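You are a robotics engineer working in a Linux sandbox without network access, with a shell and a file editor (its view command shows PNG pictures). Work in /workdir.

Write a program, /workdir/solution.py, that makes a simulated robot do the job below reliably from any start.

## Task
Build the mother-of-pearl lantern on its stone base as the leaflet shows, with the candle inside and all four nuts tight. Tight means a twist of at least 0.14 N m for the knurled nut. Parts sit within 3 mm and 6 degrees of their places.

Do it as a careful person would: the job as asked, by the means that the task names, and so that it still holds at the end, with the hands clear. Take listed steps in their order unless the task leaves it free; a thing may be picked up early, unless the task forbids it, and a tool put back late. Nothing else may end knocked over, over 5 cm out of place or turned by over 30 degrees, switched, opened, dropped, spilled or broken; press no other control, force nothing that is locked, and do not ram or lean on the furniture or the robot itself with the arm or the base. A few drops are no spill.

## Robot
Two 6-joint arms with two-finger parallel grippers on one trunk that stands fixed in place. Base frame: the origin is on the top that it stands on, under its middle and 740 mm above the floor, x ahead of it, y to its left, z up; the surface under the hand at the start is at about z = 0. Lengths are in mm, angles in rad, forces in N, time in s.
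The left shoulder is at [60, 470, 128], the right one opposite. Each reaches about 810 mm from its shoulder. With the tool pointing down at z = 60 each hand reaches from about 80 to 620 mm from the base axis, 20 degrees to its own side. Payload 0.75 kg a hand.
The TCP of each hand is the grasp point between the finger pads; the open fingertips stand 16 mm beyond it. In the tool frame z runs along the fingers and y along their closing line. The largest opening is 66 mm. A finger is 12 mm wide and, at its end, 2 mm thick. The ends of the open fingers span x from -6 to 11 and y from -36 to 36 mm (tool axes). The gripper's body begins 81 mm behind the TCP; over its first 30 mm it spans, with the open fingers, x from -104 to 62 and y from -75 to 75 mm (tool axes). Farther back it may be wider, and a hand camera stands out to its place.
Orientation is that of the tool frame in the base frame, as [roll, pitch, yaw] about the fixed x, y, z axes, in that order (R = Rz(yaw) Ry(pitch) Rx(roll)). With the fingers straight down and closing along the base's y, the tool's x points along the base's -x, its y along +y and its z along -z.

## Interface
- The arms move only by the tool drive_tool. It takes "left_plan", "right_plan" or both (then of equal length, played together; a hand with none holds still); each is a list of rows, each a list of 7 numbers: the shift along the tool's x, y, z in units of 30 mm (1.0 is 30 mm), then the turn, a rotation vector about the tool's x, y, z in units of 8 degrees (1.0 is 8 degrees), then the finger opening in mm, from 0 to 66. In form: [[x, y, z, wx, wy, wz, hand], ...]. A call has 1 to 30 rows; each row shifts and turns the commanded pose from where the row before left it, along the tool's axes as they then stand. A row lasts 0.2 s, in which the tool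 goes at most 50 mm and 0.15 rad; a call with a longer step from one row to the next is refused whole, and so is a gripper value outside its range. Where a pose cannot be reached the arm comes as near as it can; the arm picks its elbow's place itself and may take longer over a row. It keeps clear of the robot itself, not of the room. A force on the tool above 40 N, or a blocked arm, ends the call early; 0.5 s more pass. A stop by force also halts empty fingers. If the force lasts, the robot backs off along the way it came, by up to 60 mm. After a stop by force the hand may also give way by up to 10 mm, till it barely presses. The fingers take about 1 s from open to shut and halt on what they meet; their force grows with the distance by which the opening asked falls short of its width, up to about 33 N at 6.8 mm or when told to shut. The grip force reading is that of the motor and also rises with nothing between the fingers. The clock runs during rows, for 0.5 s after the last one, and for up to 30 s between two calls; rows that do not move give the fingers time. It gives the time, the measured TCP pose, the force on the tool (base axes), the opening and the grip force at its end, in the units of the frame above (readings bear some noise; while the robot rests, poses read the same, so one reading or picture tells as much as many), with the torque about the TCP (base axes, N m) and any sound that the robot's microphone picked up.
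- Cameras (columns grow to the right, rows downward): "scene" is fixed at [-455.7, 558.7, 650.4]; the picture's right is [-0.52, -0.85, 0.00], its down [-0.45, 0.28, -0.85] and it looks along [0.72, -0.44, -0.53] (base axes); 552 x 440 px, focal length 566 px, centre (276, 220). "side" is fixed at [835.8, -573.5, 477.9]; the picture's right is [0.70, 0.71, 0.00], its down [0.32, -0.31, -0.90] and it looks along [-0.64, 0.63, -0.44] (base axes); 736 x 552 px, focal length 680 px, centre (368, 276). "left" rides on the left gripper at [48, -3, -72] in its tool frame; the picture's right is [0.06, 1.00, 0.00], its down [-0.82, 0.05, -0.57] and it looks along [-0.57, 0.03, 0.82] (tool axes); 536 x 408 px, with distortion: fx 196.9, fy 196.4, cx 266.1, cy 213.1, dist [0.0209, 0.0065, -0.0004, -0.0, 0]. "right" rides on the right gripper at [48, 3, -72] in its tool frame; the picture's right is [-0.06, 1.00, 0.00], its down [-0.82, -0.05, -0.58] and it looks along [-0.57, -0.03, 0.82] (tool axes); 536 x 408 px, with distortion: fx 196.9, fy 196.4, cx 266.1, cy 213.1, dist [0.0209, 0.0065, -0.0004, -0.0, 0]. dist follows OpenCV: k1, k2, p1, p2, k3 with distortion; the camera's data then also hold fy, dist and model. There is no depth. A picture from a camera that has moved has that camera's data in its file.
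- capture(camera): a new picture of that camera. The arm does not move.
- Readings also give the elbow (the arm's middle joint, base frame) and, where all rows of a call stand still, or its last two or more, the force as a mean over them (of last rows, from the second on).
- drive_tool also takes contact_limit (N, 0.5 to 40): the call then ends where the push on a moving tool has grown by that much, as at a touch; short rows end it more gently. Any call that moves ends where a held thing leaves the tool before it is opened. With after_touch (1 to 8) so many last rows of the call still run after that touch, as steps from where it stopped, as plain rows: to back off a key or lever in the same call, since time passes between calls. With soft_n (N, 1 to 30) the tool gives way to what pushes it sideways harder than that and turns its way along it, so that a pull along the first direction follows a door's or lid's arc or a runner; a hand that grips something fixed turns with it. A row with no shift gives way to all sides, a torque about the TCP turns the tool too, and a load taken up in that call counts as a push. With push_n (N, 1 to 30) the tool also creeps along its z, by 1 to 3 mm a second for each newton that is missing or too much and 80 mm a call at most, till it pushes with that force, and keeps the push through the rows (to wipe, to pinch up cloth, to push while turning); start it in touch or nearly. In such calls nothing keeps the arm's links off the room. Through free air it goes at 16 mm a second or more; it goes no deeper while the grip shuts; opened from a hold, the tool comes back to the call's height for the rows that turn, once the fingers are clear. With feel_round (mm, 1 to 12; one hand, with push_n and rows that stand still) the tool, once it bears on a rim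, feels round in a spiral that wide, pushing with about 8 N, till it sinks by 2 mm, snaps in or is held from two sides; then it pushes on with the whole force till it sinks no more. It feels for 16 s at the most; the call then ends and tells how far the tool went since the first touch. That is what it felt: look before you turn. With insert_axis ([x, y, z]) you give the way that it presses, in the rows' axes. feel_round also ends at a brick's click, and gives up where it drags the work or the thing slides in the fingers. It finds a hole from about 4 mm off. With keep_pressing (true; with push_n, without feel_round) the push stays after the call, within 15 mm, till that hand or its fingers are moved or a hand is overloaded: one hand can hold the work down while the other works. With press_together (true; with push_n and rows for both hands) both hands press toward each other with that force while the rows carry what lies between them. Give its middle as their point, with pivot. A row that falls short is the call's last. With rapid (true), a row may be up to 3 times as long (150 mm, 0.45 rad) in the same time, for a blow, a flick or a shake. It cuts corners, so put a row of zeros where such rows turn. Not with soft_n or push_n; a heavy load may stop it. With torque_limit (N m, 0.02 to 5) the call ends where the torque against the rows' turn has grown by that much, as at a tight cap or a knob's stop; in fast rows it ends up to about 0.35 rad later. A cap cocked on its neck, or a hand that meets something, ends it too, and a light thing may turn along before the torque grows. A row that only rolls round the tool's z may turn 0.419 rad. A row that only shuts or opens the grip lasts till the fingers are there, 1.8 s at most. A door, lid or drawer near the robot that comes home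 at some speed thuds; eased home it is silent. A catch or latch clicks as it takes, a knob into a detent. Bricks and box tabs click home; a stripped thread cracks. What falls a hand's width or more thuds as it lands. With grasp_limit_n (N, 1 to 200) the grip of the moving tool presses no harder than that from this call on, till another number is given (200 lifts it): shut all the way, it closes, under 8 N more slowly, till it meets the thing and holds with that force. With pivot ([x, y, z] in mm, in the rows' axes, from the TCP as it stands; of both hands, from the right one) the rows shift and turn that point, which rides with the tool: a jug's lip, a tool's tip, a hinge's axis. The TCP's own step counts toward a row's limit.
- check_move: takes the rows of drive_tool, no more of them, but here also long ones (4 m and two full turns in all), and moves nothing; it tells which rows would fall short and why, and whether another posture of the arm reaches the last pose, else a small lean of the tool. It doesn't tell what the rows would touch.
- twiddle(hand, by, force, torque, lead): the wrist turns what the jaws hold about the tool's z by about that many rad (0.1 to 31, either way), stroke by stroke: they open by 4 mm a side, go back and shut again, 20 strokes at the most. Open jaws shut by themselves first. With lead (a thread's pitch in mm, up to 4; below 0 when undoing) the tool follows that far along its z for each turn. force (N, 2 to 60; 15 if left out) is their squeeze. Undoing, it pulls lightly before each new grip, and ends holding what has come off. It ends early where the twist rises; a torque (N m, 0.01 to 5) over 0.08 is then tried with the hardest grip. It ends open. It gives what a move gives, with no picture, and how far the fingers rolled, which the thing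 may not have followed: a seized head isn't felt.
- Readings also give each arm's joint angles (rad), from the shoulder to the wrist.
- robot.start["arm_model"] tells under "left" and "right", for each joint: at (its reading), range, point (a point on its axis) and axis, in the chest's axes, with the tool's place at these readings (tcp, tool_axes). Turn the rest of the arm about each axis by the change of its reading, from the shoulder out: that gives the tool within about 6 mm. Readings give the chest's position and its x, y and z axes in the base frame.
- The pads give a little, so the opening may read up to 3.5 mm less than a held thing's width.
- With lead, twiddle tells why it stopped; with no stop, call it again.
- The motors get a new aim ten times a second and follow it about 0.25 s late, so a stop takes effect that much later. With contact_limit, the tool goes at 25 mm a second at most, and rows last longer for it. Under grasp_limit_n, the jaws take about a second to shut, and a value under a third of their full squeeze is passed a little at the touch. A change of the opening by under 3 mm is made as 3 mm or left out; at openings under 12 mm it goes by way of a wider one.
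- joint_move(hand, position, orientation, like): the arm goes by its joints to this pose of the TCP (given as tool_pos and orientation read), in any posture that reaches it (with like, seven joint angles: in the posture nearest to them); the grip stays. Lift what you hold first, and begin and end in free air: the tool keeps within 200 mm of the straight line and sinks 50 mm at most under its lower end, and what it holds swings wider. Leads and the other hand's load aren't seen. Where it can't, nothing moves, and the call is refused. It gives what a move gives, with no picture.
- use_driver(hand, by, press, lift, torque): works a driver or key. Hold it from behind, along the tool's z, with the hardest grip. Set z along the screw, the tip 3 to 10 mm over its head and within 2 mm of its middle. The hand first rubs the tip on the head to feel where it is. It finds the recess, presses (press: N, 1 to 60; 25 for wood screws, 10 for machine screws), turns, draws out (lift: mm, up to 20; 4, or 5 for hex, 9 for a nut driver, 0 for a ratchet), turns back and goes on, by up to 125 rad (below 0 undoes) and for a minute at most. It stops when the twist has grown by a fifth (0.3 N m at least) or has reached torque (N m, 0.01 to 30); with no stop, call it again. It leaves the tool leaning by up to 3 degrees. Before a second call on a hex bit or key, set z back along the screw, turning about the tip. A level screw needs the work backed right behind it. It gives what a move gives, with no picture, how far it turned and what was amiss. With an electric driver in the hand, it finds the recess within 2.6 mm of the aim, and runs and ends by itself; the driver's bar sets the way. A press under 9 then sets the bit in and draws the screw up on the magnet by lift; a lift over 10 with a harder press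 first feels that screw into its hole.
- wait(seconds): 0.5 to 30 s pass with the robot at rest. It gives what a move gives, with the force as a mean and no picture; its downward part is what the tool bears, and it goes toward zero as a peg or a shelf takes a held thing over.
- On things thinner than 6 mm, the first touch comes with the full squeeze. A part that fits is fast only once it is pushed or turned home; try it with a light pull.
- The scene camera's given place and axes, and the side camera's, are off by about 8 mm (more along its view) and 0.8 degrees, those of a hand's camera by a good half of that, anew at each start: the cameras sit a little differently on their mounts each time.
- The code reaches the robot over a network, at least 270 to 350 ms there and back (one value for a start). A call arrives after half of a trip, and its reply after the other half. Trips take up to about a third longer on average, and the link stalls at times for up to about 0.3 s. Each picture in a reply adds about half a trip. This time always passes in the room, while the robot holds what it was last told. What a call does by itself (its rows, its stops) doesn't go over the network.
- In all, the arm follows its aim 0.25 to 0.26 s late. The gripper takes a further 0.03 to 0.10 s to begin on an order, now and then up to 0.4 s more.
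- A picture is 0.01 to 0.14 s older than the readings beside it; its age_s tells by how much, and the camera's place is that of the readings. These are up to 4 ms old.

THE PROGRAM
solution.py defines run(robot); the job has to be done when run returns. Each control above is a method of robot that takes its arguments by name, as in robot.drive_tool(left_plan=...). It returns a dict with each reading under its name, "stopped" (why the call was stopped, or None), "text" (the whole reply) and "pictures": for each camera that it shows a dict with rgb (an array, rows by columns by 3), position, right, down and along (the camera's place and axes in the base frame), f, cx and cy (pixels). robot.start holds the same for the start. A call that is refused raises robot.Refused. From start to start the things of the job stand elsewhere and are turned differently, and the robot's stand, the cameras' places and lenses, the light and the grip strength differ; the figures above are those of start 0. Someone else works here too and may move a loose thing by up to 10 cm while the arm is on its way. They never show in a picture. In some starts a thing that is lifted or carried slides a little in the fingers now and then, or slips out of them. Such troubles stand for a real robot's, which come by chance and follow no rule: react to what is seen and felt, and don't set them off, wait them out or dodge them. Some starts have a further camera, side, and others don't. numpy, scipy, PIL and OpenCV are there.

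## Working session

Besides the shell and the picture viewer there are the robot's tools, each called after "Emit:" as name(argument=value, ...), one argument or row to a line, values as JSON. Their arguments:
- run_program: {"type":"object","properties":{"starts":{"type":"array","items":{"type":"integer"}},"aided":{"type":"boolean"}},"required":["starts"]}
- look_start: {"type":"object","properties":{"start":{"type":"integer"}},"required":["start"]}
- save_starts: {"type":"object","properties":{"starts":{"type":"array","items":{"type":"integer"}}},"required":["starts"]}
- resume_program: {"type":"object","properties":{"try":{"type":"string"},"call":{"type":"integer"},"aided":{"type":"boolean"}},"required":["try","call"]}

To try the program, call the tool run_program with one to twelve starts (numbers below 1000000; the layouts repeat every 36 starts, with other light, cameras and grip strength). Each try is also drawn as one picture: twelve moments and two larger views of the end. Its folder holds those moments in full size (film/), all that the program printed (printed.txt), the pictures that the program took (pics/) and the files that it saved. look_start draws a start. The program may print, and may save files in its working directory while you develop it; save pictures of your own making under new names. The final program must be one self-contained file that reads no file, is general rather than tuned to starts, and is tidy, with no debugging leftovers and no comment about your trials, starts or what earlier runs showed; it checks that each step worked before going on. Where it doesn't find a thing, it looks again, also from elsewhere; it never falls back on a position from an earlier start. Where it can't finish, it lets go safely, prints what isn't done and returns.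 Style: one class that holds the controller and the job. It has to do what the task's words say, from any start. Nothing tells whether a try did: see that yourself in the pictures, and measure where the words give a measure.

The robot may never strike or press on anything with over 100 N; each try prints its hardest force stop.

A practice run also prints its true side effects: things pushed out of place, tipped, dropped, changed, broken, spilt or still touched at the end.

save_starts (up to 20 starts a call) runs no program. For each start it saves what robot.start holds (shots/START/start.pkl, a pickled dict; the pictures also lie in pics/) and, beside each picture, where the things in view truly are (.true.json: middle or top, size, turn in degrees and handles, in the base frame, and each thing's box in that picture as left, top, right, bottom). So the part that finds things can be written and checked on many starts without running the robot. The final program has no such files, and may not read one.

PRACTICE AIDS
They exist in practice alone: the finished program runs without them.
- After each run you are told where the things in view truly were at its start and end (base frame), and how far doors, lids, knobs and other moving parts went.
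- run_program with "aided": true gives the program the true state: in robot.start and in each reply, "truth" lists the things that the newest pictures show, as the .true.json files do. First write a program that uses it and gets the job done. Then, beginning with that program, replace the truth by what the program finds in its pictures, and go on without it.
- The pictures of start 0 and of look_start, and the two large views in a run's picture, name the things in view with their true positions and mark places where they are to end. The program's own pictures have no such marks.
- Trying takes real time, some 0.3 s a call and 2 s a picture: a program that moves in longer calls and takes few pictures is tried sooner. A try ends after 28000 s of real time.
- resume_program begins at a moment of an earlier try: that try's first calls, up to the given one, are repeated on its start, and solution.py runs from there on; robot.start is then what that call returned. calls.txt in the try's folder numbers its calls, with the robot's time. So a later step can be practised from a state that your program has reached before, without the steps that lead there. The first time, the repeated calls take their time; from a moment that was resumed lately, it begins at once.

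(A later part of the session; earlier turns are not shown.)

Emit:
run_program(
  starts=[144,148,149,150,152,153,155,157,158,159,161,164],
)

```text
start 144: the program ran to its end; ended at 2025 s after 978 calls; force stops 0; side effects: none; picture: runs/024_start144/film.png
truly, at the start (base frame, mm): candle cup middle [158.0, 177.0, 10.0], turned -43.0 degrees; pillar candle middle [370.0, 475.0, 20.0], turned -20.0 degrees; corner post middle [293.0, 359.0, 64.0], turned -91.0 degrees; corner post middle [292.0, 305.0, 64.0], turned -91.0 degrees; corner post middle [290.0, 251.0, 64.0], turned -91.0 degrees; corner post middle [289.0, 197.0, 64.0], turned -91.0 degrees; carved panel middle [380.0, 304.0, 25.0], turned 0.0 degrees; carved panel middle [380.0, 258.0, 25.0], turned 0.0 degrees; carved panel middle [380.0, 212.0, 25.0], turned 0.0 degrees; carved panel middle [380.0, 166.0, 25.0], turned 0.0 degrees; shell pane middle [379.0, -128.0, 34.0], turned -4.0 degrees; shell pane middle [376.0, -174.0, 34.0], turned -4.0 degrees; shell pane middle [373.0, -220.0, 34.0], turned -4.0 degrees; shell pane middle [370.0, -266.0, 34.0], turned -4.0 degrees; top frame middle [232.0, -315.0, 19.0], turned -79.0 degrees; copper cowl middle [118.0, 323.0, 26.0], turned 162.0 degrees
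truly, at the end (base frame, mm): candle cup middle [329.0, 0.0, 40.0], turned -58.0 degrees; pillar candle middle [328.0, 0.0, 54.0], turned -110.0 degrees; corner post middle [286.0, 44.0, 83.0], turned -89.0 degrees; corner post middle [285.0, -44.0, 83.0], turned -179.0 degrees; corner post middle [373.0, -45.0, 83.0], turned 88.0 degrees; corner post middle [375.0, 43.0, 83.0], turned -91.0 degrees; carved panel middle [330.0, 44.0, 56.0], turned 0.0 degrees; carved panel middle [285.0, 1.0, 56.0], turned -91.0 degrees; carved panel middle [374.0, 0.0, 56.0], turned -91.0 degrees; carved panel middle [330.0, -44.0, 56.0], turned 179.0 degrees; shell pane middle [331.0, 44.0, 105.0], turned 180.0 degrees; shell pane middle [375.0, 0.0, 105.0], turned 89.0 degrees; shell pane middle [330.0, -44.0, 105.0], turned -1.0 degrees; shell pane middle [286.0, 1.0, 105.0], turned 89.0 degrees; top frame middle [330.0, 0.0, 140.0], turned -1.0 degrees; copper cowl middle [330.0, 0.0, 162.0], turned 27.0 degrees
 twist 0.24 
 948   roll -2.19 -> -2.206 20.7 [-18.1, -25.4, -17.4] twist 0.28 
 950   roll -2.70 -> -2.690 35.7 [1.2, 2.2, 0.9] twist -0.02 
 951   tight at 0.6, twist 0.253 base (330.1 -0.3 0.0 | 0.0 0.0 -0.5)
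 952 TAKE cowl 1 left tilt 12 [118. 323.   0.] seat None q [-1.34 -0.33  2.58  0.13  1.07 -2.68] cost 0.9 drop 0
 958 confirm 0.6829924247887021 0.6829924247887021
 960 take miss [-0.1  0.7  0.4] [0.  0.1 0.4] share 0.59
 961 gripped 16.5 of 18.4 25.5
 963 held (0.6 0.0 -1.2 | -0.1 -0.1 -0.0) share 0.57
 963 LEAVE cowl 1 left tilt 12 [330.  -0. 138.] seat 0 q [-1.06  0.52  0.99  0.02  1.42  0.03] cost 0.0 drop 0
 968   to 12.4: (-0.5 -0.7 9.7 | -0.1 0.5 0.1) share 0.56 (0.0 0.0 0.0 | -0.0 -0.0 0.0)
 970   to 2.4: (0.2 0.0 1.2 | -0.0 0.0 0.1) share 0.58 (-0.0 0.0 0.0 | 0.0 0.1 0.0)
 972   to -2.0: (0.6 0.1 -0.0 | -0.0 -0.2 0.1) share 0.60 (0.0 0.0 0.0 | 0.0 -0.0 0.0)
 975 left (0.4 0.2 -0.1 | 0.2 0.1 0.0) share 0.60
The lantern is built and its nuts are tight.
calls 978 cpu 90

start 148: the program ran to its end; ended at 2310 s after 1082 calls; force stops 0; side effects: none; picture: runs/024_start148/film.png
truly, at the start (base frame, mm): candle cup middle [488.0, 282.0, 10.0], turned -90.0 degrees; pillar candle middle [71.0, 118.0, 20.0], turned 5.0 degrees; corner post middle [272.0, 234.0, 64.0], turned -94.0 degrees; corner post middle [269.0, 180.0, 64.0], turned -94.0 degrees; corner post middle [265.0, 126.0, 64.0], turned -94.0 degrees; corner post middle [262.0, 73.0, 64.0], turned -94.0 degrees; carved panel middle [374.0, 219.0, 25.0], turned -4.0 degrees; carved panel middle [371.0, 173.0, 25.0], turned -4.0 degrees; carved panel middle [368.0, 128.0, 25.0], turned -4.0 degrees; carved panel middle [366.0, 82.0, 25.0], turned -4.0 degrees; shell pane middle [330.0, -275.0, 34.0], turned -12.0 degrees; shell pane middle [321.0, -320.0, 34.0], turned -12.0 degrees; shell pane middle [311.0, -365.0, 34.0], turned -12.0 degrees; shell pane middle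 [301.0, -410.0, 34.0], turned -12.0 degrees; top frame middle [362.0, -524.0, 19.0], turned -90.0 degrees; copper cowl middle [170.0, 329.0, 26.0], turned 72.0 degrees
truly, at the end (base frame, mm): candle cup middle [326.0, -108.0, 40.0], turned 140.0 degrees; pillar candle middle [325.0, -108.0, 54.0], turned -85.0 degrees; corner post middle [370.0, -63.0, 83.0], turned -179.0 degrees; corner post middle [283.0, -152.0, 83.0], turned -88.0 degrees; corner post middle [282.0, -64.0, 83.0], turned -88.0 degrees; corner post middle [370.0, -152.0, 83.0], turned 179.0 degrees; carved panel middle [370.0, -108.0, 56.0], turned -89.0 degrees; carved panel middle [327.0, -152.0, 56.0], turned -180.0 degrees; carved panel middle [326.0, -64.0, 56.0], turned 1.0 degrees; carved panel middle [282.0, -109.0, 56.0], turned -89.0 degrees; shell pane middle [325.0, -63.0, 105.0], turned 0.0 degrees; shell pane middle [326.0, -151.0, 105.0], turned 0.0 degrees; shell pane middle [371.0, -108.0, 105.0], turned 91.0 degrees; shell pane middle [282.0, -108.0, 105.0], turned 91.0 degrees; top frame middle [327.0, -108.0, 140.0], turned 1.0 degrees; copper cowl middle [326.0, -108.0, 162.0], turned 28.0 degrees
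-0.1 0.4 -0.3) share 0.68 (0.0 -0.0 -0.1 | -0.0 -0.1 -0.1)
1054   to -1.5: (-0.5 -1.4 -0.7 | -0.2 0.3 -0.1) share 0.69 (0.1 -0.0 -0.1 | -0.1 -0.1 -0.1)
1057 left (-0.5 -1.4 0.0 | 0.0 0.0 0.0) share 0.75
1057 TAKE cowl 1 right tilt 0 [159. -40.   0.] seat None q [1.33 0.4  1.63 0.03 1.17 0.05] cost 0.0 drop 0
1063 confirm 0.6151317045774134 0.6151317045774134
1065 take miss [0.2 0.5 0.2] [-0.   0.  -0.3] share 0.57
1066 gripped 16.4 of 18.4 32.7
1068 held (-0.8 -0.1 -0.3 | -0.0 0.5 -0.0) share 0.65
1068 LEAVE cowl 1 right tilt 0 [ 337. -108.  138.] seat 0 q [ 0.9   0.33  1.27  0.03  1.6  -0.13] cost 0.0 drop 0
1073   to 12.4: (-0.9 -0.5 13.1 | -0.1 -0.1 -0.1) share 0.56 (-0.1 -0.0 0.2 | -0.0 0.1 -0.0)
1075   to 2.4: (-0.4 0.5 1.6 | 0.0 0.3 0.2) share 0.48 (0.3 -0.0 0.1 | -0.0 -0.2 -0.1)
1077   to -2.0: (-0.6 0.6 -0.5 | 0.1 0.9 0.3) share 0.41 (0.3 0.0 0.0 | 0.1 -0.8 -0.1)
1080 left (-0.7 0.8 -0.3 | 0.1 0.2 0.2) share 0.46
The lantern is built and its nuts are tight.
calls 1082 cpu 114

start 149: the program ran to its end; ended at 1738 s after 917 calls; force stops 0; side effects: none; picture: runs/024_start149/film.png
truly, at the start (base frame, mm): candle cup middle [294.0, 365.0, 10.0], turned 12.0 degrees; pillar candle middle [186.0, 365.0, 20.0], turned -4.0 degrees; corner post middle [192.0, 265.0, 64.0], turned -124.0 degrees; corner post middle [162.0, 221.0, 64.0], turned -124.0 degrees; corner post middle [132.0, 176.0, 64.0], turned -124.0 degrees; corner post middle [102.0, 131.0, 64.0], turned -124.0 degrees; carved panel middle [411.0, 268.0, 25.0], turned 1.0 degrees; carved panel middle [411.0, 222.0, 25.0], turned 1.0 degrees; carved panel middle [412.0, 176.0, 25.0], turned 1.0 degrees; carved panel middle [413.0, 130.0, 25.0], turned 1.0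 degrees; shell pane middle [391.0, -132.0, 34.0], turned 16.0 degrees; shell pane middle [403.0, -176.0, 34.0], turned 16.0 degrees; shell pane middle [416.0, -220.0, 34.0], turned 16.0 degrees; shell pane middle [428.0, -265.0, 34.0], turned 16.0 degrees; top frame middle [355.0, -459.0, 19.0], turned -122.0 degrees; copper cowl middle [484.0, 454.0, 26.0], turned 101.0 degrees
truly, at the end (base frame, mm): candle cup middle [331.0, -1.0, 40.0], turned -47.0 degrees; corner post middle [286.0, 44.0, 83.0], turned -89.0 degrees; corner post middle [375.0, 44.0, 83.0], turned -180.0 degrees; corner post middle [374.0, -44.0, 83.0], turned -91.0 degrees; corner post middle [286.0, -44.0, 83.0], turned -90.0 degrees; carved panel middle [331.0, 44.0, 56.0], turned 1.0 degrees; carved panel middle [286.0, 0.0, 56.0], turned -90.0 degrees; carved panel middle [375.0, 0.0, 56.0], turned -90.0 degrees; carved panel middle [331.0, -44.0, 56.0], turned 0.0 degrees; shell pane middle [331.0, 44.0, 105.0], turned 1.0 degrees; shell pane middle [375.0, 1.0, 105.0], turned 90.0 degrees; shell pane middle [331.0, -43.0, 105.0], turned 0.0 degrees; shell pane middle [287.0, 0.0, 105.0], turned 90.0 degrees; top frame middle [388.0, -419.0, 16.0], turned -120.0 degrees; copper cowl middle [484.0, 454.0, 26.0], turned 101.0 degrees; knurled nut middle [176.0, -293.0, 11.0], turned -169.0 degrees
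4.] [0. 0. 1.] rank 0 [0.4, 0.37, 0.32]
 891 discover frame 1 [ 388. -417.   14.] [0. 0. 1.] rank 0 [0.34, 0.3, 0.29]
 891 discover frame 1 [ 390. -416.    0.] [0. 0. 1.] rank 0 [0.33, 0.09, 0.34]
 891 TAKE frame 1 right tilt 0 [ 390. -416.    0.] seat None q [0.24 0.25 2.   0.02 0.9  0.81] cost 0.1 drop 0
 894 confirm 0.10298112589822038 0.10298112589822038
 894 TROUBLE the frame is not where it was
Setback: the frame is not where it was.
 903 discover frame 1 [ 387. -417.   14.] [0. 0. 1.] rank 0 [0.36, 0.38, 0.31]
 903 discover frame 1 [ 389. -419.    0.] [0. 0. 1.] rank 0 [0.41, 0.4, 0.35]
 912 discover frame 1 [ 387. -418.   14.] [0. 0. 1.] rank 0 [0.31, 0.32, 0.23]
 912 TAKE frame 1 right tilt 12 [ 387. -418.   14.] seat None q [ 0.16  0.3   1.88 -0.15  1.11  2.45] cost 0.7 drop 0
 915 confirm 0.14833205095369675 0.14833205095369675
 915 TROUBLE the frame is not where it was
Setback: the frame is not where it was.
Not in place: frame, nut, nut, nut, nut, cowl.
calls 917 cpu 101

start 150: the program ran to its end; ended at 2423 s after 1116 calls; force stops 0; side effects: none; picture: runs/024_start150/film.png
truly, at the start (base frame, mm): candle cup middle [376.0, 374.0, 10.0], turned 36.0 degrees; pillar candle middle [47.0, 103.0, 20.0], turned 22.0 degrees; corner post middle [218.0, 240.0, 64.0], turned -84.0 degrees; corner post middle [224.0, 186.0, 64.0], turned -84.0 degrees; corner post middle [230.0, 132.0, 64.0], turned -84.0 degrees; corner post middle [236.0, 79.0, 64.0], turned -84.0 degrees; carved panel middle [344.0, 244.0, 25.0], turned -4.0 degrees; carved panel middle [341.0, 198.0, 25.0], turned -4.0 degrees; carved panel middle [338.0, 152.0, 25.0], turned -4.0 degrees; carved panel middle [335.0, 106.0, 25.0], turned -4.0 degrees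; shell pane middle [278.0, -215.0, 34.0], turned 18.0 degrees; shell pane middle [292.0, -259.0, 34.0], turned 18.0 degrees; shell pane middle [306.0, -303.0, 34.0], turned 18.0 degrees; shell pane middle [320.0, -347.0, 34.0], turned 18.0 degrees; top frame middle [334.0, -463.0, 19.0], turned -89.0 degrees; copper cowl middle [212.0, 381.0, 26.0], turned -89.0 degrees
truly, at the end (base frame, mm): candle cup middle [283.0, -66.0, 40.0], turned -61.0 degrees; pillar candle middle [284.0, -66.0, 54.0], turned -97.0 degrees; corner post middle [313.0, -120.0, 83.0], turned 164.0 degrees; corner post middle [337.0, -35.0, 83.0], turned -107.0 degrees; corner post middle [227.0, -95.0, 83.0], turned -106.0 degrees; corner post middle [253.0, -10.0, 83.0], turned -107.0 degrees; carved panel middle [296.0, -23.0, 56.0], turned -16.0 degrees; carved panel middle [240.0, -52.0, 56.0], turned 73.0 degrees; carved panel middle [270.0, -108.0, 56.0], turned -17.0 degrees; carved panel middle [325.0, -77.0, 56.0], turned 74.0 degrees; shell pane middle [295.0, -23.0, 105.0], turned -16.0 degrees; shell pane middle [270.0, -108.0, 105.0], turned -17.0 degrees; shell pane middle [325.0, -77.0, 105.0], turned 74.0 degrees; shell pane middle [241.0, -52.0, 105.0], turned 73.0 degrees; top frame middle [282.0, -65.0, 140.0], turned -17.0 degrees; copper cowl middle [282.0, -65.0, 162.0], turned -90.0 degrees
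it was
Setback: the cowl is not where it was.
1083 discover cowl 1 [296. 406.   0.] [0. 0. 1.] rank 0 [0.76, 0.73, 0.71]
1092 discover cowl 1 [296. 406.   0.] [0. 0. 1.] rank 0 [0.69, 0.69, 0.62]
1092 TAKE cowl 1 left tilt 24 [296. 406.   0.] seat None q [ 0.06 -0.29  2.61 -0.59  0.72  1.51] cost 0.5 drop 0
1095 confirm 0.6780334594435741 0.6780334594435741
1097 take miss [-0.2  0.   0.1] [0.1 0.2 0.1] share 0.55
1098 gripped 16.7 of 18.4 30.1
1100 held (0.1 -0.1 -0.6 | -0.1 0.0 0.2) share 0.50
1100 LEAVE cowl 1 left tilt 24 [283. -66. 138.] seat 0 q [-1.19  0.49  1.07  0.05  1.17 -0.14] cost 0.0 drop 0
1106   to 12.4: (-0.1 0.7 10.3 | 0.2 0.3 -0.0) share 0.44 (0.0 0.0 -0.1 | -0.0 -0.2 -0.0)
1108   to 2.4: (0.4 -0.4 2.3 | -0.0 0.2 -0.0) share 0.46 (0.0 -0.0 -0.0 | -0.0 -0.0 0.0)
1110   to -2.0: (0.5 -0.6 0.0 | -0.1 -0.1 -0.0) share 0.44 (-0.0 -0.1 -0.0 | -0.0 0.1 0.0)
1113 left (0.3 -0.6 -0.0 | -0.1 -0.1 -0.1) share 0.57
The lantern is built and its nuts are tight.
calls 1116 cpu 123

start 152: the program ran to its end; ended at 2462 s after 1169 calls; force stops 0; side effects: none; picture: runs/024_start152/film.png
truly, at the start (base frame, mm): candle cup middle [337.0, 364.0, 10.0], turned 104.0 degrees; pillar candle middle [543.0, 279.0, 20.0], turned -25.0 degrees; corner post middle [144.0, 253.0, 64.0], turned -81.0 degrees; corner post middle [153.0, 200.0, 64.0], turned -81.0 degrees; corner post middle [162.0, 146.0, 64.0], turned -81.0 degrees; corner post middle [171.0, 93.0, 64.0], turned -81.0 degrees; carved panel middle [368.0, 262.0, 25.0], turned -6.0 degrees; carved panel middle [363.0, 216.0, 25.0], turned -6.0 degrees; carved panel middle [358.0, 171.0, 25.0], turned -6.0 degrees; carved panel middle [353.0, 125.0, 25.0], turned -6.0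 degrees; shell pane middle [409.0, -139.0, 34.0], turned 0.0 degrees; shell pane middle [409.0, -185.0, 34.0], turned 0.0 degrees; shell pane middle [409.0, -231.0, 34.0], turned 0.0 degrees; shell pane middle [409.0, -277.0, 34.0], turned 0.0 degrees; top frame middle [407.0, -428.0, 19.0], turned -105.0 degrees; copper cowl middle [468.0, 401.0, 26.0], turned -155.0 degrees
truly, at the end (base frame, mm): candle cup middle [324.0, -1.0, 40.0], turned 34.0 degrees; pillar candle middle [324.0, 0.0, 54.0], turned -5.0 degrees; corner post middle [371.0, -41.0, 83.0], turned -86.0 degrees; corner post middle [364.0, 47.0, 83.0], turned 5.0 degrees; corner post middle [277.0, 39.0, 83.0], turned -85.0 degrees; corner post middle [284.0, -48.0, 83.0], turned -85.0 degrees; carved panel middle [321.0, 43.0, 56.0], turned 5.0 degrees; carved panel middle [328.0, -45.0, 56.0], turned -175.0 degrees; carved panel middle [367.0, 3.0, 56.0], turned -85.0 degrees; carved panel middle [280.0, -5.0, 56.0], turned -85.0 degrees; shell pane middle [320.0, 43.0, 105.0], turned 5.0 degrees; shell pane middle [368.0, 3.0, 105.0], turned 95.0 degrees; shell pane middle [328.0, -44.0, 105.0], turned 5.0 degrees; shell pane middle [280.0, -5.0, 105.0], turned 95.0 degrees; top frame middle [324.0, -1.0, 140.0], turned 5.0 degrees; copper cowl middle [324.0, -1.0, 162.0], turned 165.0 degrees
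0 35.8 [-1.6, 4.1, -2.4] twist 0.02 
1144   tight at 0.3, twist 0.253 base (331.0 -1.9 0.0 | 0.0 0.0 4.5)
1145 TAKE cowl 1 left tilt 12 [477. 398.   0.] seat None q [-0.18  0.24  1.91  0.02  0.83  0.15] cost 0.0 drop 0
1148 confirm 0.7422279203991068 0.7422279203991068
1150 take miss [-1.5 -0.3 -0.1] [ 0.  -0.1 -0.3] share 0.63
1151 gripped 16.6 of 18.4 22.9
1153 held (1.1 -0.1 -0.4 | -0.1 -0.3 -0.0) share 0.66
1153 LEAVE cowl 1 left tilt 12 [331.  -2. 138.] seat 0 q [-1.07  0.54  0.95  0.06  1.49 -0.05] cost 0.0 drop 0
1158   to 12.4: (-0.3 -1.2 13.1 | -0.1 0.4 -0.2) share 0.55 (-0.0 -0.1 0.0 | -0.1 0.0 0.0)
1160   to 12.4: (0.5 0.4 11.9 | -0.1 -0.1 0.2) share 0.57 (0.0 -0.0 0.0 | -0.0 -0.0 -0.0)
1162   to 2.4: (0.4 1.2 5.2 | 0.1 -0.2 -0.2) share 0.55 (0.1 -0.1 0.1 | -0.0 -0.1 0.0)
1164   to -2.0: (0.3 -0.1 1.5 | -0.2 -0.3 0.1) share 0.55 (0.1 -0.1 0.1 | -0.0 0.0 0.0)
1167 left (0.2 -0.1 -0.2 | -0.1 -0.0 0.0) share 0.57
The lantern is built and its nuts are tight.
calls 1169 cpu 113

start 153: the program ran to its end; ended at 2361 s after 1135 calls; force stops 0; side effects: none; picture: runs/024_start153/film.png
truly, at the start (base frame, mm): candle cup middle [545.0, 190.0, 10.0], turned -47.0 degrees; pillar candle middle [209.0, 344.0, 20.0], turned -102.0 degrees; corner post middle [216.0, 256.0, 64.0], turned -104.0 degrees; corner post middle [203.0, 204.0, 64.0], turned -104.0 degrees; corner post middle [190.0, 151.0, 64.0], turned -104.0 degrees; corner post middle [177.0, 99.0, 64.0], turned -104.0 degrees; carved panel middle [325.0, 261.0, 25.0], turned 2.0 degrees; carved panel middle [327.0, 215.0, 25.0], turned 2.0 degrees; carved panel middle [328.0, 169.0, 25.0], turned 2.0 degrees; carved panel middle [330.0, 123.0, 25.0], turned 2.0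 degrees; shell pane middle [367.0, -170.0, 34.0], turned 0.0 degrees; shell pane middle [367.0, -216.0, 34.0], turned 0.0 degrees; shell pane middle [367.0, -262.0, 34.0], turned 0.0 degrees; shell pane middle [366.0, -308.0, 34.0], turned 0.0 degrees; top frame middle [430.0, -461.0, 19.0], turned -90.0 degrees; copper cowl middle [298.0, 457.0, 26.0], turned -5.0 degrees
truly, at the end (base frame, mm): candle cup middle [326.0, -55.0, 40.0], turned 85.0 degrees; pillar candle middle [325.0, -55.0, 54.0], turned -151.0 degrees; corner post middle [280.0, -96.0, 83.0], turned 86.0 degrees; corner post middle [373.0, -13.0, 83.0], turned -94.0 degrees; corner post middle [286.0, -8.0, 83.0], turned -93.0 degrees; corner post middle [367.0, -101.0, 83.0], turned 176.0 degrees; carved panel middle [330.0, -11.0, 56.0], turned 177.0 degrees; carved panel middle [283.0, -52.0, 56.0], turned -94.0 degrees; carved panel middle [324.0, -99.0, 56.0], turned 176.0 degrees; carved panel middle [370.0, -57.0, 56.0], turned -94.0 degrees; shell pane middle [330.0, -11.0, 105.0], turned -3.0 degrees; shell pane middle [323.0, -98.0, 105.0], turned -4.0 degrees; shell pane middle [371.0, -57.0, 105.0], turned 86.0 degrees; shell pane middle [282.0, -52.0, 105.0], turned 86.0 degrees; top frame middle [326.0, -55.0, 140.0], turned -4.0 degrees; copper cowl middle [326.0, -55.0, 162.0], turned -9.0 degrees
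 35.7 [1.0, 1.9, 0.6] twist -0.04 
1105   tight at 0.4, twist 0.272 base (321.2 -53.6 0.0 | 0.0 0.0 -3.5)
1106 TAKE cowl 1 left tilt 24 [293. 457.   0.] seat None q [ 0.31 -0.26  2.58 -0.58  0.79  1.74] cost 0.5 drop 0
1112 confirm 0.6090867580229247 0.6090867580229247
1114 take miss [-0.3  0.3  0.4] [ 0. -0.  0.] share 0.49
1115 gripped 16.4 of 18.4 33.1
1117 held (-0.0 -0.0 -0.3 | -0.1 0.2 0.2) share 0.47
1117 LEAVE cowl 1 left tilt 24 [321. -54. 138.] seat 0 q [-1.11  0.52  1.03 -0.    1.14 -0.02] cost 0.0 drop 0
1123   to 12.4: (-0.5 -1.6 11.4 | -0.0 -0.1 -0.1) share 0.40 (-0.1 0.0 0.1 | 0.0 0.0 -0.0)
1125   to 12.4: (-0.2 -0.2 12.5 | 0.0 -0.0 -0.0) share 0.35 (-0.1 -0.0 -0.0 | 0.1 0.2 0.0)
1127   to 2.4: (-0.3 0.7 3.7 | -0.1 0.2 0.1) share 0.39 (0.0 -0.0 -0.0 | 0.1 0.0 0.2)
1129   to -2.0: (-0.4 -0.0 -0.1 | -0.2 -0.0 0.1) share 0.37 (-0.0 -0.1 -0.1 | 0.1 0.2 0.2)
1132 left (-0.5 -0.1 -0.2 | -0.0 0.1 -0.0) share 0.46
The lantern is built and its nuts are tight.
calls 1135 cpu 111

start 155: the program ran to its end; ended at 2333 s after 1095 calls; force stops 0; side effects: none; picture: runs/024_start155/film.png
truly, at the start (base frame, mm): candle cup middle [102.0, 339.0, 10.0], turned 84.0 degrees; pillar candle middle [530.0, 155.0, 20.0], turned -123.0 degrees; corner post middle [41.0, 240.0, 64.0], turned -53.0 degrees; corner post middle [74.0, 197.0, 64.0], turned -53.0 degrees; corner post middle [106.0, 154.0, 64.0], turned -53.0 degrees; corner post middle [138.0, 110.0, 64.0], turned -53.0 degrees; carved panel middle [334.0, 260.0, 25.0], turned 7.0 degrees; carved panel middle [340.0, 215.0, 25.0], turned 7.0 degrees; carved panel middle [346.0, 169.0, 25.0], turned 7.0 degrees; carved panel middle [352.0, 123.0, 25.0], turned 7.0 degrees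; shell pane middle [300.0, -217.0, 34.0], turned 2.0 degrees; shell pane middle [302.0, -263.0, 34.0], turned 2.0 degrees; shell pane middle [303.0, -309.0, 34.0], turned 2.0 degrees; shell pane middle [305.0, -355.0, 34.0], turned 2.0 degrees; top frame middle [306.0, -508.0, 19.0], turned -67.0 degrees; copper cowl middle [333.0, 390.0, 26.0], turned -94.0 degrees
truly, at the end (base frame, mm): candle cup middle [279.0, -65.0, 40.0], turned 178.0 degrees; pillar candle middle [280.0, -66.0, 54.0], turned -179.0 degrees; corner post middle [228.0, -100.0, 83.0], turned 170.0 degrees; corner post middle [315.0, -115.0, 83.0], turned 169.0 degrees; corner post middle [331.0, -29.0, 83.0], turned -101.0 degrees; corner post middle [244.0, -13.0, 83.0], turned -100.0 degrees; carved panel middle [288.0, -21.0, 56.0], turned -11.0 degrees; carved panel middle [237.0, -56.0, 56.0], turned 80.0 degrees; carved panel middle [323.0, -72.0, 56.0], turned 79.0 degrees; carved panel middle [271.0, -108.0, 56.0], turned -10.0 degrees; shell pane middle [288.0, -22.0, 105.0], turned -10.0 degrees; shell pane middle [271.0, -107.0, 105.0], turned -10.0 degrees; shell pane middle [322.0, -73.0, 105.0], turned 79.0 degrees; shell pane middle [237.0, -56.0, 105.0], turned 80.0 degrees; top frame middle [280.0, -64.0, 140.0], turned -10.0 degrees; copper cowl middle [280.0, -64.0, 162.0], turned -120.0 degrees
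 
1064   roll -1.77 -> -1.794 20.7 [11.6, 18.1, 12.5] twist 0.24 
1066   roll -2.70 -> -2.693 35.7 [2.9, 6.3, 3.0] twist -0.03 
1067   tight at 0.6, twist 0.253 base (277.6 -67.3 0.0 | 0.0 0.0 -10.7)
1068 TAKE cowl 1 left tilt 24 [333. 387.   0.] seat None q [-0.12 -0.21  2.54 -0.45  0.54  1.08] cost 0.2 drop 0
1074 confirm 0.6690281425369472 0.6690281425369472
1076 take miss [-0.4  0.2 -0.3] [-0.   0.4 -0.1] share 0.55
1077 gripped 16.8 of 18.4 32.9
1079 held (0.8 -0.1 -0.7 | -0.8 0.2 0.3) share 0.50
1079 LEAVE cowl 1 left tilt 24 [278. -67. 138.] seat 0 q [-1.19  0.49  1.07  0.02  1.15  0.06] cost 0.0 drop 0
1085   to 12.4: (-0.1 -0.1 12.5 | 0.1 -0.1 -0.2) share 0.46 (-0.0 0.0 0.1 | 0.0 0.0 -0.0)
1087   to 2.4: (-0.4 -0.0 3.3 | 0.1 -0.2 -0.1) share 0.45 (-0.1 0.0 0.1 | 0.0 0.2 0.0)
1089   to -2.0: (-0.2 -0.1 -0.0 | 0.1 -0.4 0.0) share 0.47 (-0.1 0.0 0.1 | 0.1 0.3 0.0)
1092 left (-0.4 0.1 -0.3 | -0.1 0.2 0.1) share 0.53
The lantern is built and its nuts are tight.
calls 1095 cpu 129

start 157: the program ran to its end; ended at 2417 s after 1212 calls; force stops 0; side effects: none; picture: runs/024_start157/film.png
truly, at the start (base frame, mm): candle cup middle [61.0, 155.0, 10.0], turned 61.0 degrees; pillar candle middle [412.0, 470.0, 20.0], turned -2.0 degrees; corner post middle [261.0, 347.0, 64.0], turned -92.0 degrees; corner post middle [259.0, 293.0, 64.0], turned -92.0 degrees; corner post middle [257.0, 239.0, 64.0], turned -92.0 degrees; corner post middle [255.0, 185.0, 64.0], turned -92.0 degrees; carved panel middle [376.0, 311.0, 25.0], turned 4.0 degrees; carved panel middle [379.0, 265.0, 25.0], turned 4.0 degrees; carved panel middle [382.0, 219.0, 25.0], turned 4.0 degrees; carved panel middle [385.0, 173.0, 25.0], turned 4.0 degrees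; shell pane middle [394.0, -174.0, 34.0], turned -17.0 degrees; shell pane middle [381.0, -218.0, 34.0], turned -17.0 degrees; shell pane middle [368.0, -262.0, 34.0], turned -17.0 degrees; shell pane middle [354.0, -306.0, 34.0], turned -17.0 degrees; top frame middle [320.0, -420.0, 19.0], turned -90.0 degrees; copper cowl middle [259.0, 439.0, 26.0], turned 94.0 degrees
truly, at the end (base frame, mm): candle cup middle [308.0, 23.0, 40.0], turned 45.0 degrees; pillar candle middle [307.0, 23.0, 54.0], turned -108.0 degrees; corner post middle [277.0, 77.0, 83.0], turned -106.0 degrees; corner post middle [254.0, -8.0, 83.0], turned 165.0 degrees; corner post middle [339.0, -32.0, 83.0], turned 164.0 degrees; corner post middle [362.0, 53.0, 83.0], turned -16.0 degrees; carved panel middle [320.0, 65.0, 56.0], turned -16.0 degrees; carved panel middle [265.0, 34.0, 56.0], turned -105.0 degrees; carved panel middle [350.0, 10.0, 56.0], turned -105.0 degrees; carved panel middle [297.0, -21.0, 56.0], turned 165.0 degrees; shell pane middle [350.0, 10.0, 105.0], turned 75.0 degrees; shell pane middle [320.0, 64.0, 105.0], turned -16.0 degrees; shell pane middle [296.0, -20.0, 105.0], turned -16.0 degrees; shell pane middle [265.0, 34.0, 105.0], turned 75.0 degrees; top frame middle [308.0, 22.0, 140.0], turned -15.0 degrees; copper cowl middle [307.0, 21.0, 162.0], turned 34.0 degrees
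0] twist 0.30 
1186   roll -2.70 -> -2.693 35.5 [5.9, -7.3, 2.9] twist 0.02 
1187   tight at 0.2, twist 0.274 base (308.6 22.3 0.0 | 0.0 0.0 -15.9)
1188 TAKE cowl 1 left tilt 0 [262. 440.   0.] seat None q [-0.14 -0.3   2.54  0.01  0.92 -0.09] cost 0.0 drop 0
1191 confirm 0.5474946106006313 0.5474946106006313
1193 take miss [-3.7 -0.5 -0.8] [-0.1  0.6 -0. ] share 0.51
1195 take miss [-1.  -0.1  0.8] [-0.1  0.2 -0. ] share 0.53
1196 gripped 16.8 of 18.4 29.8
1198 held (0.9 0.1 0.7 | -0.1 0.3 0.0) share 0.67
1198 LEAVE cowl 1 left tilt 0 [309.  22. 138.] seat 0 q [-1.06  0.59  0.85  0.    1.71  0.06] cost 0.0 drop 0
1203   to 12.4: (-0.7 -0.8 15.8 | -0.2 0.0 0.1) share 0.57 (0.0 0.0 0.1 | 0.0 -0.1 0.0)
1205   to 2.4: (-0.2 -0.8 3.8 | -0.2 0.3 0.1) share 0.55 (0.0 0.0 0.3 | 0.1 0.0 0.1)
1207   to -2.0: (0.4 -0.9 -0.5 | -0.1 0.3 0.2) share 0.49 (0.2 0.0 0.2 | 0.1 -0.2 0.1)
1210 left (0.4 -0.9 -0.7 | -0.2 0.2 -0.1) share 0.58
The lantern is built and its nuts are tight.
calls 1212 cpu 122

start 158: the program ran to its end; ended at 2160 s after 1053 calls; force stops 0; side effects: none; picture: runs/024_start158/film.png
truly, at the start (base frame, mm): candle cup middle [299.0, 341.0, 10.0], turned -5.0 degrees; pillar candle middle [408.0, 36.0, 20.0], turned -4.0 degrees; corner post middle [180.0, 182.0, 64.0], turned -106.0 degrees; corner post middle [165.0, 130.0, 64.0], turned -106.0 degrees; corner post middle [150.0, 78.0, 64.0], turned -106.0 degrees; corner post middle [135.0, 27.0, 64.0], turned -106.0 degrees; carved panel middle [293.0, 170.0, 25.0], turned 6.0 degrees; carved panel middle [298.0, 125.0, 25.0], turned 6.0 degrees; carved panel middle [303.0, 79.0, 25.0], turned 6.0 degrees; carved panel middle [309.0, 33.0, 25.0], turned 6.0 degrees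; shell pane middle [376.0, -219.0, 34.0], turned 5.0 degrees; shell pane middle [380.0, -265.0, 34.0], turned 5.0 degrees; shell pane middle [383.0, -311.0, 34.0], turned 5.0 degrees; shell pane middle [387.0, -356.0, 34.0], turned 5.0 degrees; top frame middle [317.0, -528.0, 19.0], turned -68.0 degrees; copper cowl middle [451.0, 250.0, 26.0], turned -166.0 degrees
truly, at the end (base frame, mm): candle cup middle [324.0, -111.0, 40.0], turned -34.0 degrees; pillar candle middle [323.0, -111.0, 54.0], turned -12.0 degrees; corner post middle [368.0, -67.0, 83.0], turned -89.0 degrees; corner post middle [280.0, -68.0, 83.0], turned -89.0 degrees; corner post middle [368.0, -155.0, 83.0], turned 180.0 degrees; corner post middle [280.0, -155.0, 83.0], turned -180.0 degrees; carved panel middle [368.0, -110.0, 56.0], turned 90.0 degrees; carved panel middle [324.0, -67.0, 56.0], turned -179.0 degrees; carved panel middle [325.0, -155.0, 56.0], turned 0.0 degrees; carved panel middle [280.0, -111.0, 56.0], turned 90.0 degrees; shell pane middle [324.0, -67.0, 105.0], turned 1.0 degrees; shell pane middle [325.0, -156.0, 105.0], turned 1.0 degrees; shell pane middle [368.0, -111.0, 105.0], turned 90.0 degrees; shell pane middle [281.0, -112.0, 105.0], turned 90.0 degrees; top frame middle [324.0, -111.0, 140.0], turned 0.0 degrees; copper cowl middle [324.0, -111.0, 162.0], turned 91.0 degrees
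   to -1.5: (0.5 -0.3 -0.4 | 0.0 -0.0 0.2) share 0.65 (0.0 -0.0 0.0 | -0.1 -0.0 0.1)
1025 left (0.4 -1.2 0.0 | 0.0 0.0 0.0) share 0.70
1025 TAKE cowl 1 right tilt 0 [ 99. -60.   0.] seat None q [ 1.47  0.32  1.76 -0.02  1.09 -0.13] cost 0.0 drop 0
1032 confirm 0.6738479196793772 0.6738479196793772
1034 take miss [2.  0.4 2.5] [-0.   0.2  0. ] share 0.63
1036 take miss [-0.8  0.2 -0.7] [-0.  -0.1 -0. ] share 0.62
1037 gripped 16.9 of 18.4 24.0
1039 held (1.5 0.0 2.2 | -0.1 0.5 0.0) share 0.66
1039 LEAVE cowl 1 right tilt 1 [ 325. -108.  138.] seat 0 q [ 0.93  0.31  1.28 -0.02  1.56  0.1 ] cost 0.0 drop 0
1044   to 12.4: (-0.4 -0.5 12.6 | -0.0 -0.0 -0.2) share 0.52 (-0.0 -0.0 0.1 | -0.1 0.0 -0.0)
1046   to 2.4: (-0.1 -0.2 0.3 | -0.1 0.3 -0.1) share 0.47 (0.0 0.0 -0.1 | -0.0 -0.0 -0.1)
1048   to -2.0: (-0.3 0.0 -0.5 | 0.1 0.1 -0.2) share 0.48 (0.0 0.0 -0.2 | 0.0 -0.2 -0.2)
1051 left (-0.4 0.1 -0.7 | 0.2 0.3 -0.0) share 0.50
The lantern is built and its nuts are tight.
calls 1053 cpu 102

start 159: the program ran to its end; ended at 2141 s after 1042 calls; force stops 0; side effects: none; picture: runs/024_start159/film.png
truly, at the start (base frame, mm): candle cup middle [258.0, 400.0, 10.0], turned 51.0 degrees; pillar candle middle [492.0, 359.0, 20.0], turned -39.0 degrees; corner post middle [281.0, 302.0, 64.0], turned -104.0 degrees; corner post middle [268.0, 250.0, 64.0], turned -104.0 degrees; corner post middle [255.0, 197.0, 64.0], turned -104.0 degrees; corner post middle [243.0, 145.0, 64.0], turned -104.0 degrees; carved panel middle [386.0, 278.0, 25.0], turned 0.0 degrees; carved panel middle [386.0, 232.0, 25.0], turned 0.0 degrees; carved panel middle [387.0, 186.0, 25.0], turned 0.0 degrees; carved panel middle [387.0, 140.0, 25.0], turned 0.0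 degrees; shell pane middle [357.0, -130.0, 34.0], turned 14.0 degrees; shell pane middle [368.0, -174.0, 34.0], turned 14.0 degrees; shell pane middle [379.0, -219.0, 34.0], turned 14.0 degrees; shell pane middle [391.0, -263.0, 34.0], turned 14.0 degrees; top frame middle [360.0, -437.0, 19.0], turned -68.0 degrees; copper cowl middle [356.0, 443.0, 26.0], turned 152.0 degrees
truly, at the end (base frame, mm): candle cup middle [327.0, 4.0, 40.0], turned -11.0 degrees; pillar candle middle [328.0, 4.0, 54.0], turned -116.0 degrees; corner post middle [285.0, 49.0, 83.0], turned -91.0 degrees; corner post middle [373.0, 47.0, 83.0], turned 179.0 degrees; corner post middle [283.0, -40.0, 83.0], turned 180.0 degrees; corner post middle [372.0, -42.0, 83.0], turned -92.0 degrees; carved panel middle [329.0, 48.0, 56.0], turned -1.0 degrees; carved panel middle [284.0, 5.0, 56.0], turned -91.0 degrees; carved panel middle [372.0, 3.0, 56.0], turned -91.0 degrees; carved panel middle [328.0, -41.0, 56.0], turned 178.0 degrees; shell pane middle [330.0, 48.0, 105.0], turned -1.0 degrees; shell pane middle [373.0, 2.0, 105.0], turned 89.0 degrees; shell pane middle [326.0, -41.0, 105.0], turned -2.0 degrees; shell pane middle [284.0, 5.0, 105.0], turned 89.0 degrees; top frame middle [328.0, 3.0, 140.0], turned -1.0 degrees; copper cowl middle [328.0, 2.0, 162.0], turned 91.0 degrees
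st 0.257 base (328.9 4.4 0.0 | 0.0 0.0 -0.9)
1013 TAKE cowl 1 left tilt 12 [356. 444.   0.] seat None q [-0.08 -0.13  2.39 -0.03  0.69 -0.19] cost 0.0 drop 0
1019 confirm 0.6593289018542557 0.6593289018542557
1021 take miss [-2.4  0.1 -0.1] [0.2 0.1 0.7] share 0.60
1023 take miss [-0.1 -0.2  0.1] [-0.1 -0.2  0.3] share 0.58
1024 gripped 16.6 of 18.4 33.2
1026 held (-0.4 -0.2 0.6 | -0.1 0.8 0.1) share 0.60
1026 LEAVE cowl 1 left tilt 13 [329.   4. 138.] seat 0 q [-1.02  0.48  1.05 -0.07  1.4  -0.04] cost 0.0 drop 0
1031   to 12.4: (0.8 -1.4 10.8 | -0.0 0.1 -0.2) share 0.54 (-0.1 -0.0 0.1 | -0.0 0.1 0.0)
1033   to 12.4: (-0.1 -1.1 12.2 | -0.1 -0.0 -0.0) share 0.54 (-0.0 -0.0 0.0 | -0.0 0.0 0.0)
1035   to 2.4: (0.8 -1.0 4.9 | -0.0 -0.3 -0.1) share 0.55 (-0.0 -0.0 -0.0 | -0.0 0.0 0.0)
1037   to -2.0: (0.6 -0.8 1.0 | -0.1 -0.5 -0.1) share 0.54 (-0.0 -0.0 0.1 | -0.1 0.2 0.0)
1040 left (0.5 -0.7 -0.2 | -0.0 -0.0 -0.0) share 0.60
The lantern is built and its nuts are tight.
calls 1042 cpu 87

start 161: the program ran to its end; ended at 2400 s after 1163 calls; force stops 0; side effects: none; picture: runs/024_start161/film.png
truly, at the start (base frame, mm): candle cup middle [259.0, 407.0, 10.0], turned -163.0 degrees; pillar candle middle [112.0, 168.0, 20.0], turned -26.0 degrees; corner post middle [290.0, 306.0, 64.0], turned -96.0 degrees; corner post middle [285.0, 253.0, 64.0], turned -96.0 degrees; corner post middle [280.0, 199.0, 64.0], turned -96.0 degrees; corner post middle [274.0, 145.0, 64.0], turned -96.0 degrees; carved panel middle [387.0, 267.0, 25.0], turned 10.0 degrees; carved panel middle [395.0, 221.0, 25.0], turned 10.0 degrees; carved panel middle [403.0, 176.0, 25.0], turned 10.0 degrees; carved panel middle [410.0, 130.0, 25.0], turned 10.0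 degrees; shell pane middle [356.0, -124.0, 34.0], turned -3.0 degrees; shell pane middle [353.0, -170.0, 34.0], turned -3.0 degrees; shell pane middle [350.0, -216.0, 34.0], turned -3.0 degrees; shell pane middle [348.0, -262.0, 34.0], turned -3.0 degrees; top frame middle [395.0, -449.0, 19.0], turned -53.0 degrees; copper cowl middle [547.0, 402.0, 26.0], turned 152.0 degrees
truly, at the end (base frame, mm): candle cup middle [328.0, 5.0, 40.0], turned 124.0 degrees; pillar candle middle [327.0, 6.0, 54.0], turned -41.0 degrees; corner post middle [283.0, 48.0, 83.0], turned -89.0 degrees; corner post middle [284.0, -40.0, 83.0], turned -178.0 degrees; corner post middle [372.0, -38.0, 83.0], turned 179.0 degrees; corner post middle [371.0, 50.0, 83.0], turned -89.0 degrees; carved panel middle [327.0, 49.0, 56.0], turned 1.0 degrees; carved panel middle [283.0, 4.0, 56.0], turned -89.0 degrees; carved panel middle [328.0, -39.0, 56.0], turned -178.0 degrees; carved panel middle [371.0, 6.0, 56.0], turned 92.0 degrees; shell pane middle [327.0, 50.0, 105.0], turned 1.0 degrees; shell pane middle [372.0, 6.0, 105.0], turned 91.0 degrees; shell pane middle [328.0, -39.0, 105.0], turned 1.0 degrees; shell pane middle [284.0, 4.0, 105.0], turned 91.0 degrees; top frame middle [328.0, 6.0, 140.0], turned 1.0 degrees; copper cowl middle [328.0, 5.0, 162.0], turned 94.0 degrees
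7   roll -2.30 -> -2.325 20.5 [4.3, -5.1, 1.1] twist 0.26 
1139   roll -2.70 -> -2.695 35.6 [12.0, -15.4, 5.7] twist -0.03 
1140   tight at 0.2, twist 0.254 base (331.3 1.8 0.0 | 0.0 0.0 0.6)
1141 TAKE cowl 1 left tilt 12 [557. 395.   0.] seat None q [-0.16  0.46  1.55  0.05  0.97 -0.15] cost 0.0 drop 0
1144 confirm 0.7597809118933615 0.7597809118933615
1146 take miss [-0.8 -0.3  0.1] [ 0.1  0.  -0. ] share 0.66
1147 gripped 16.7 of 18.4 33.0
1149 held (0.5 -0.1 -0.6 | -0.3 0.0 0.1) share 0.63
1149 LEAVE cowl 1 left tilt 12 [332.   2. 138.] seat 0 q [-1.03  0.51  1.    0.    1.46  0.03] cost 0.0 drop 0
1154   to 12.4: (0.0 -0.2 12.9 | -0.1 0.2 -0.3) share 0.61 (0.0 -0.0 -0.1 | -0.1 -0.0 -0.0)
1156   to 2.4: (0.4 -0.2 1.8 | -0.1 0.2 -0.3) share 0.61 (0.0 -0.0 -0.1 | -0.1 0.1 -0.0)
1158   to -2.0: (0.9 -0.2 -0.1 | -0.2 -0.2 -0.3) share 0.62 (0.1 -0.0 -0.1 | -0.1 0.0 -0.0)
1161 left (0.9 0.0 -0.3 | 0.0 -0.0 -0.1) share 0.62
The lantern is built and its nuts are tight.
calls 1163 cpu 128

start 164: the program ran to its end; ended at 2150 s after 990 calls; force stops 0; side effects: none; picture: runs/024_start164/film.png
truly, at the start (base frame, mm): candle cup middle [230.0, 409.0, 10.0], turned -156.0 degrees; pillar candle middle [506.0, 274.0, 20.0], turned -133.0 degrees; corner post middle [201.0, 258.0, 64.0], turned -111.0 degrees; corner post middle [182.0, 207.0, 64.0], turned -111.0 degrees; corner post middle [163.0, 157.0, 64.0], turned -111.0 degrees; corner post middle [144.0, 106.0, 64.0], turned -111.0 degrees; carved panel middle [349.0, 274.0, 25.0], turned 2.0 degrees; carved panel middle [351.0, 229.0, 25.0], turned 2.0 degrees; carved panel middle [353.0, 183.0, 25.0], turned 2.0 degrees; carved panel middle [355.0, 137.0, 25.0], turned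 2.0 degrees; shell pane middle [341.0, -163.0, 34.0], turned 19.0 degrees; shell pane middle [356.0, -206.0, 34.0], turned 19.0 degrees; shell pane middle [371.0, -250.0, 34.0], turned 19.0 degrees; shell pane middle [386.0, -293.0, 34.0], turned 19.0 degrees; top frame middle [248.0, -436.0, 19.0], turned -77.0 degrees; copper cowl middle [341.0, 370.0, 26.0], turned -55.0 degrees
truly, at the end (base frame, mm): candle cup middle [336.0, -4.0, 40.0], turned 119.0 degrees; pillar candle middle [337.0, -4.0, 54.0], turned 172.0 degrees; corner post middle [289.0, 36.0, 83.0], turned -85.0 degrees; corner post middle [384.0, -43.0, 83.0], turned -174.0 degrees; corner post middle [376.0, 44.0, 83.0], turned -83.0 degrees; corner post middle [295.0, -51.0, 83.0], turned -175.0 degrees; carved panel middle [332.0, 40.0, 56.0], turned 5.0 degrees; carved panel middle [292.0, -7.0, 56.0], turned -85.0 degrees; carved panel middle [380.0, 1.0, 56.0], turned -85.0 degrees; carved panel middle [340.0, -47.0, 56.0], turned -175.0 degrees; shell pane middle [333.0, 40.0, 105.0], turned 5.0 degrees; shell pane middle [380.0, 0.0, 105.0], turned 94.0 degrees; shell pane middle [340.0, -47.0, 105.0], turned 4.0 degrees; shell pane middle [292.0, -7.0, 105.0], turned 95.0 degrees; top frame middle [337.0, -4.0, 140.0], turned 5.0 degrees; copper cowl middle [337.0, -4.0, 162.0], turned -94.0 degrees
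t at -0.1, twist 0.266 base (333.3 -1.0 0.0 | 0.0 0.0 5.4)
 964 TAKE cowl 1 left tilt 12 [336. 371.   0.] seat None q [-0.35 -0.15  2.4  -0.    0.64 -0.14] cost 0.0 drop 0
 967 confirm 0.7307548772727869 0.7307548772727869
 969 take miss [-1.9 -0.9 -1.2] [ 0. -0. -0.] share 0.65
 971 take miss [-0.7  0.5 -0.7] [-0.   0.1  0.1] share 0.66
 972 gripped 16.3 of 18.4 32.8
 974 held (-0.0 0.1 0.5 | -0.0 0.3 -0.1) share 0.65
 974 LEAVE cowl 1 left tilt 12 [334.  -1. 138.] seat 0 q [-1.05  0.51  0.98 -0.01  1.39 -0.12] cost 0.0 drop 0
 979   to 12.4: (0.2 -1.5 10.7 | -0.1 0.1 -0.2) share 0.57 (-0.1 0.0 -0.0 | -0.0 0.1 -0.0)
 981   to 12.4: (-0.1 0.3 14.1 | -0.0 0.0 -0.0) share 0.56 (0.0 0.0 -0.0 | 0.0 -0.1 -0.0)
 983   to 2.4: (0.3 0.7 1.2 | 0.0 -0.1 -0.1) share 0.57 (0.0 0.0 0.0 | 0.0 0.2 0.0)
 985   to -2.0: (0.6 0.7 -0.1 | 0.1 -0.4 0.1) share 0.56 (0.1 0.0 0.1 | 0.0 0.2 -0.0)
 988 left (0.4 0.5 -0.4 | -0.1 0.1 0.2) share 0.56
The lantern is built and its nuts are tight.
calls 990 cpu 106
```

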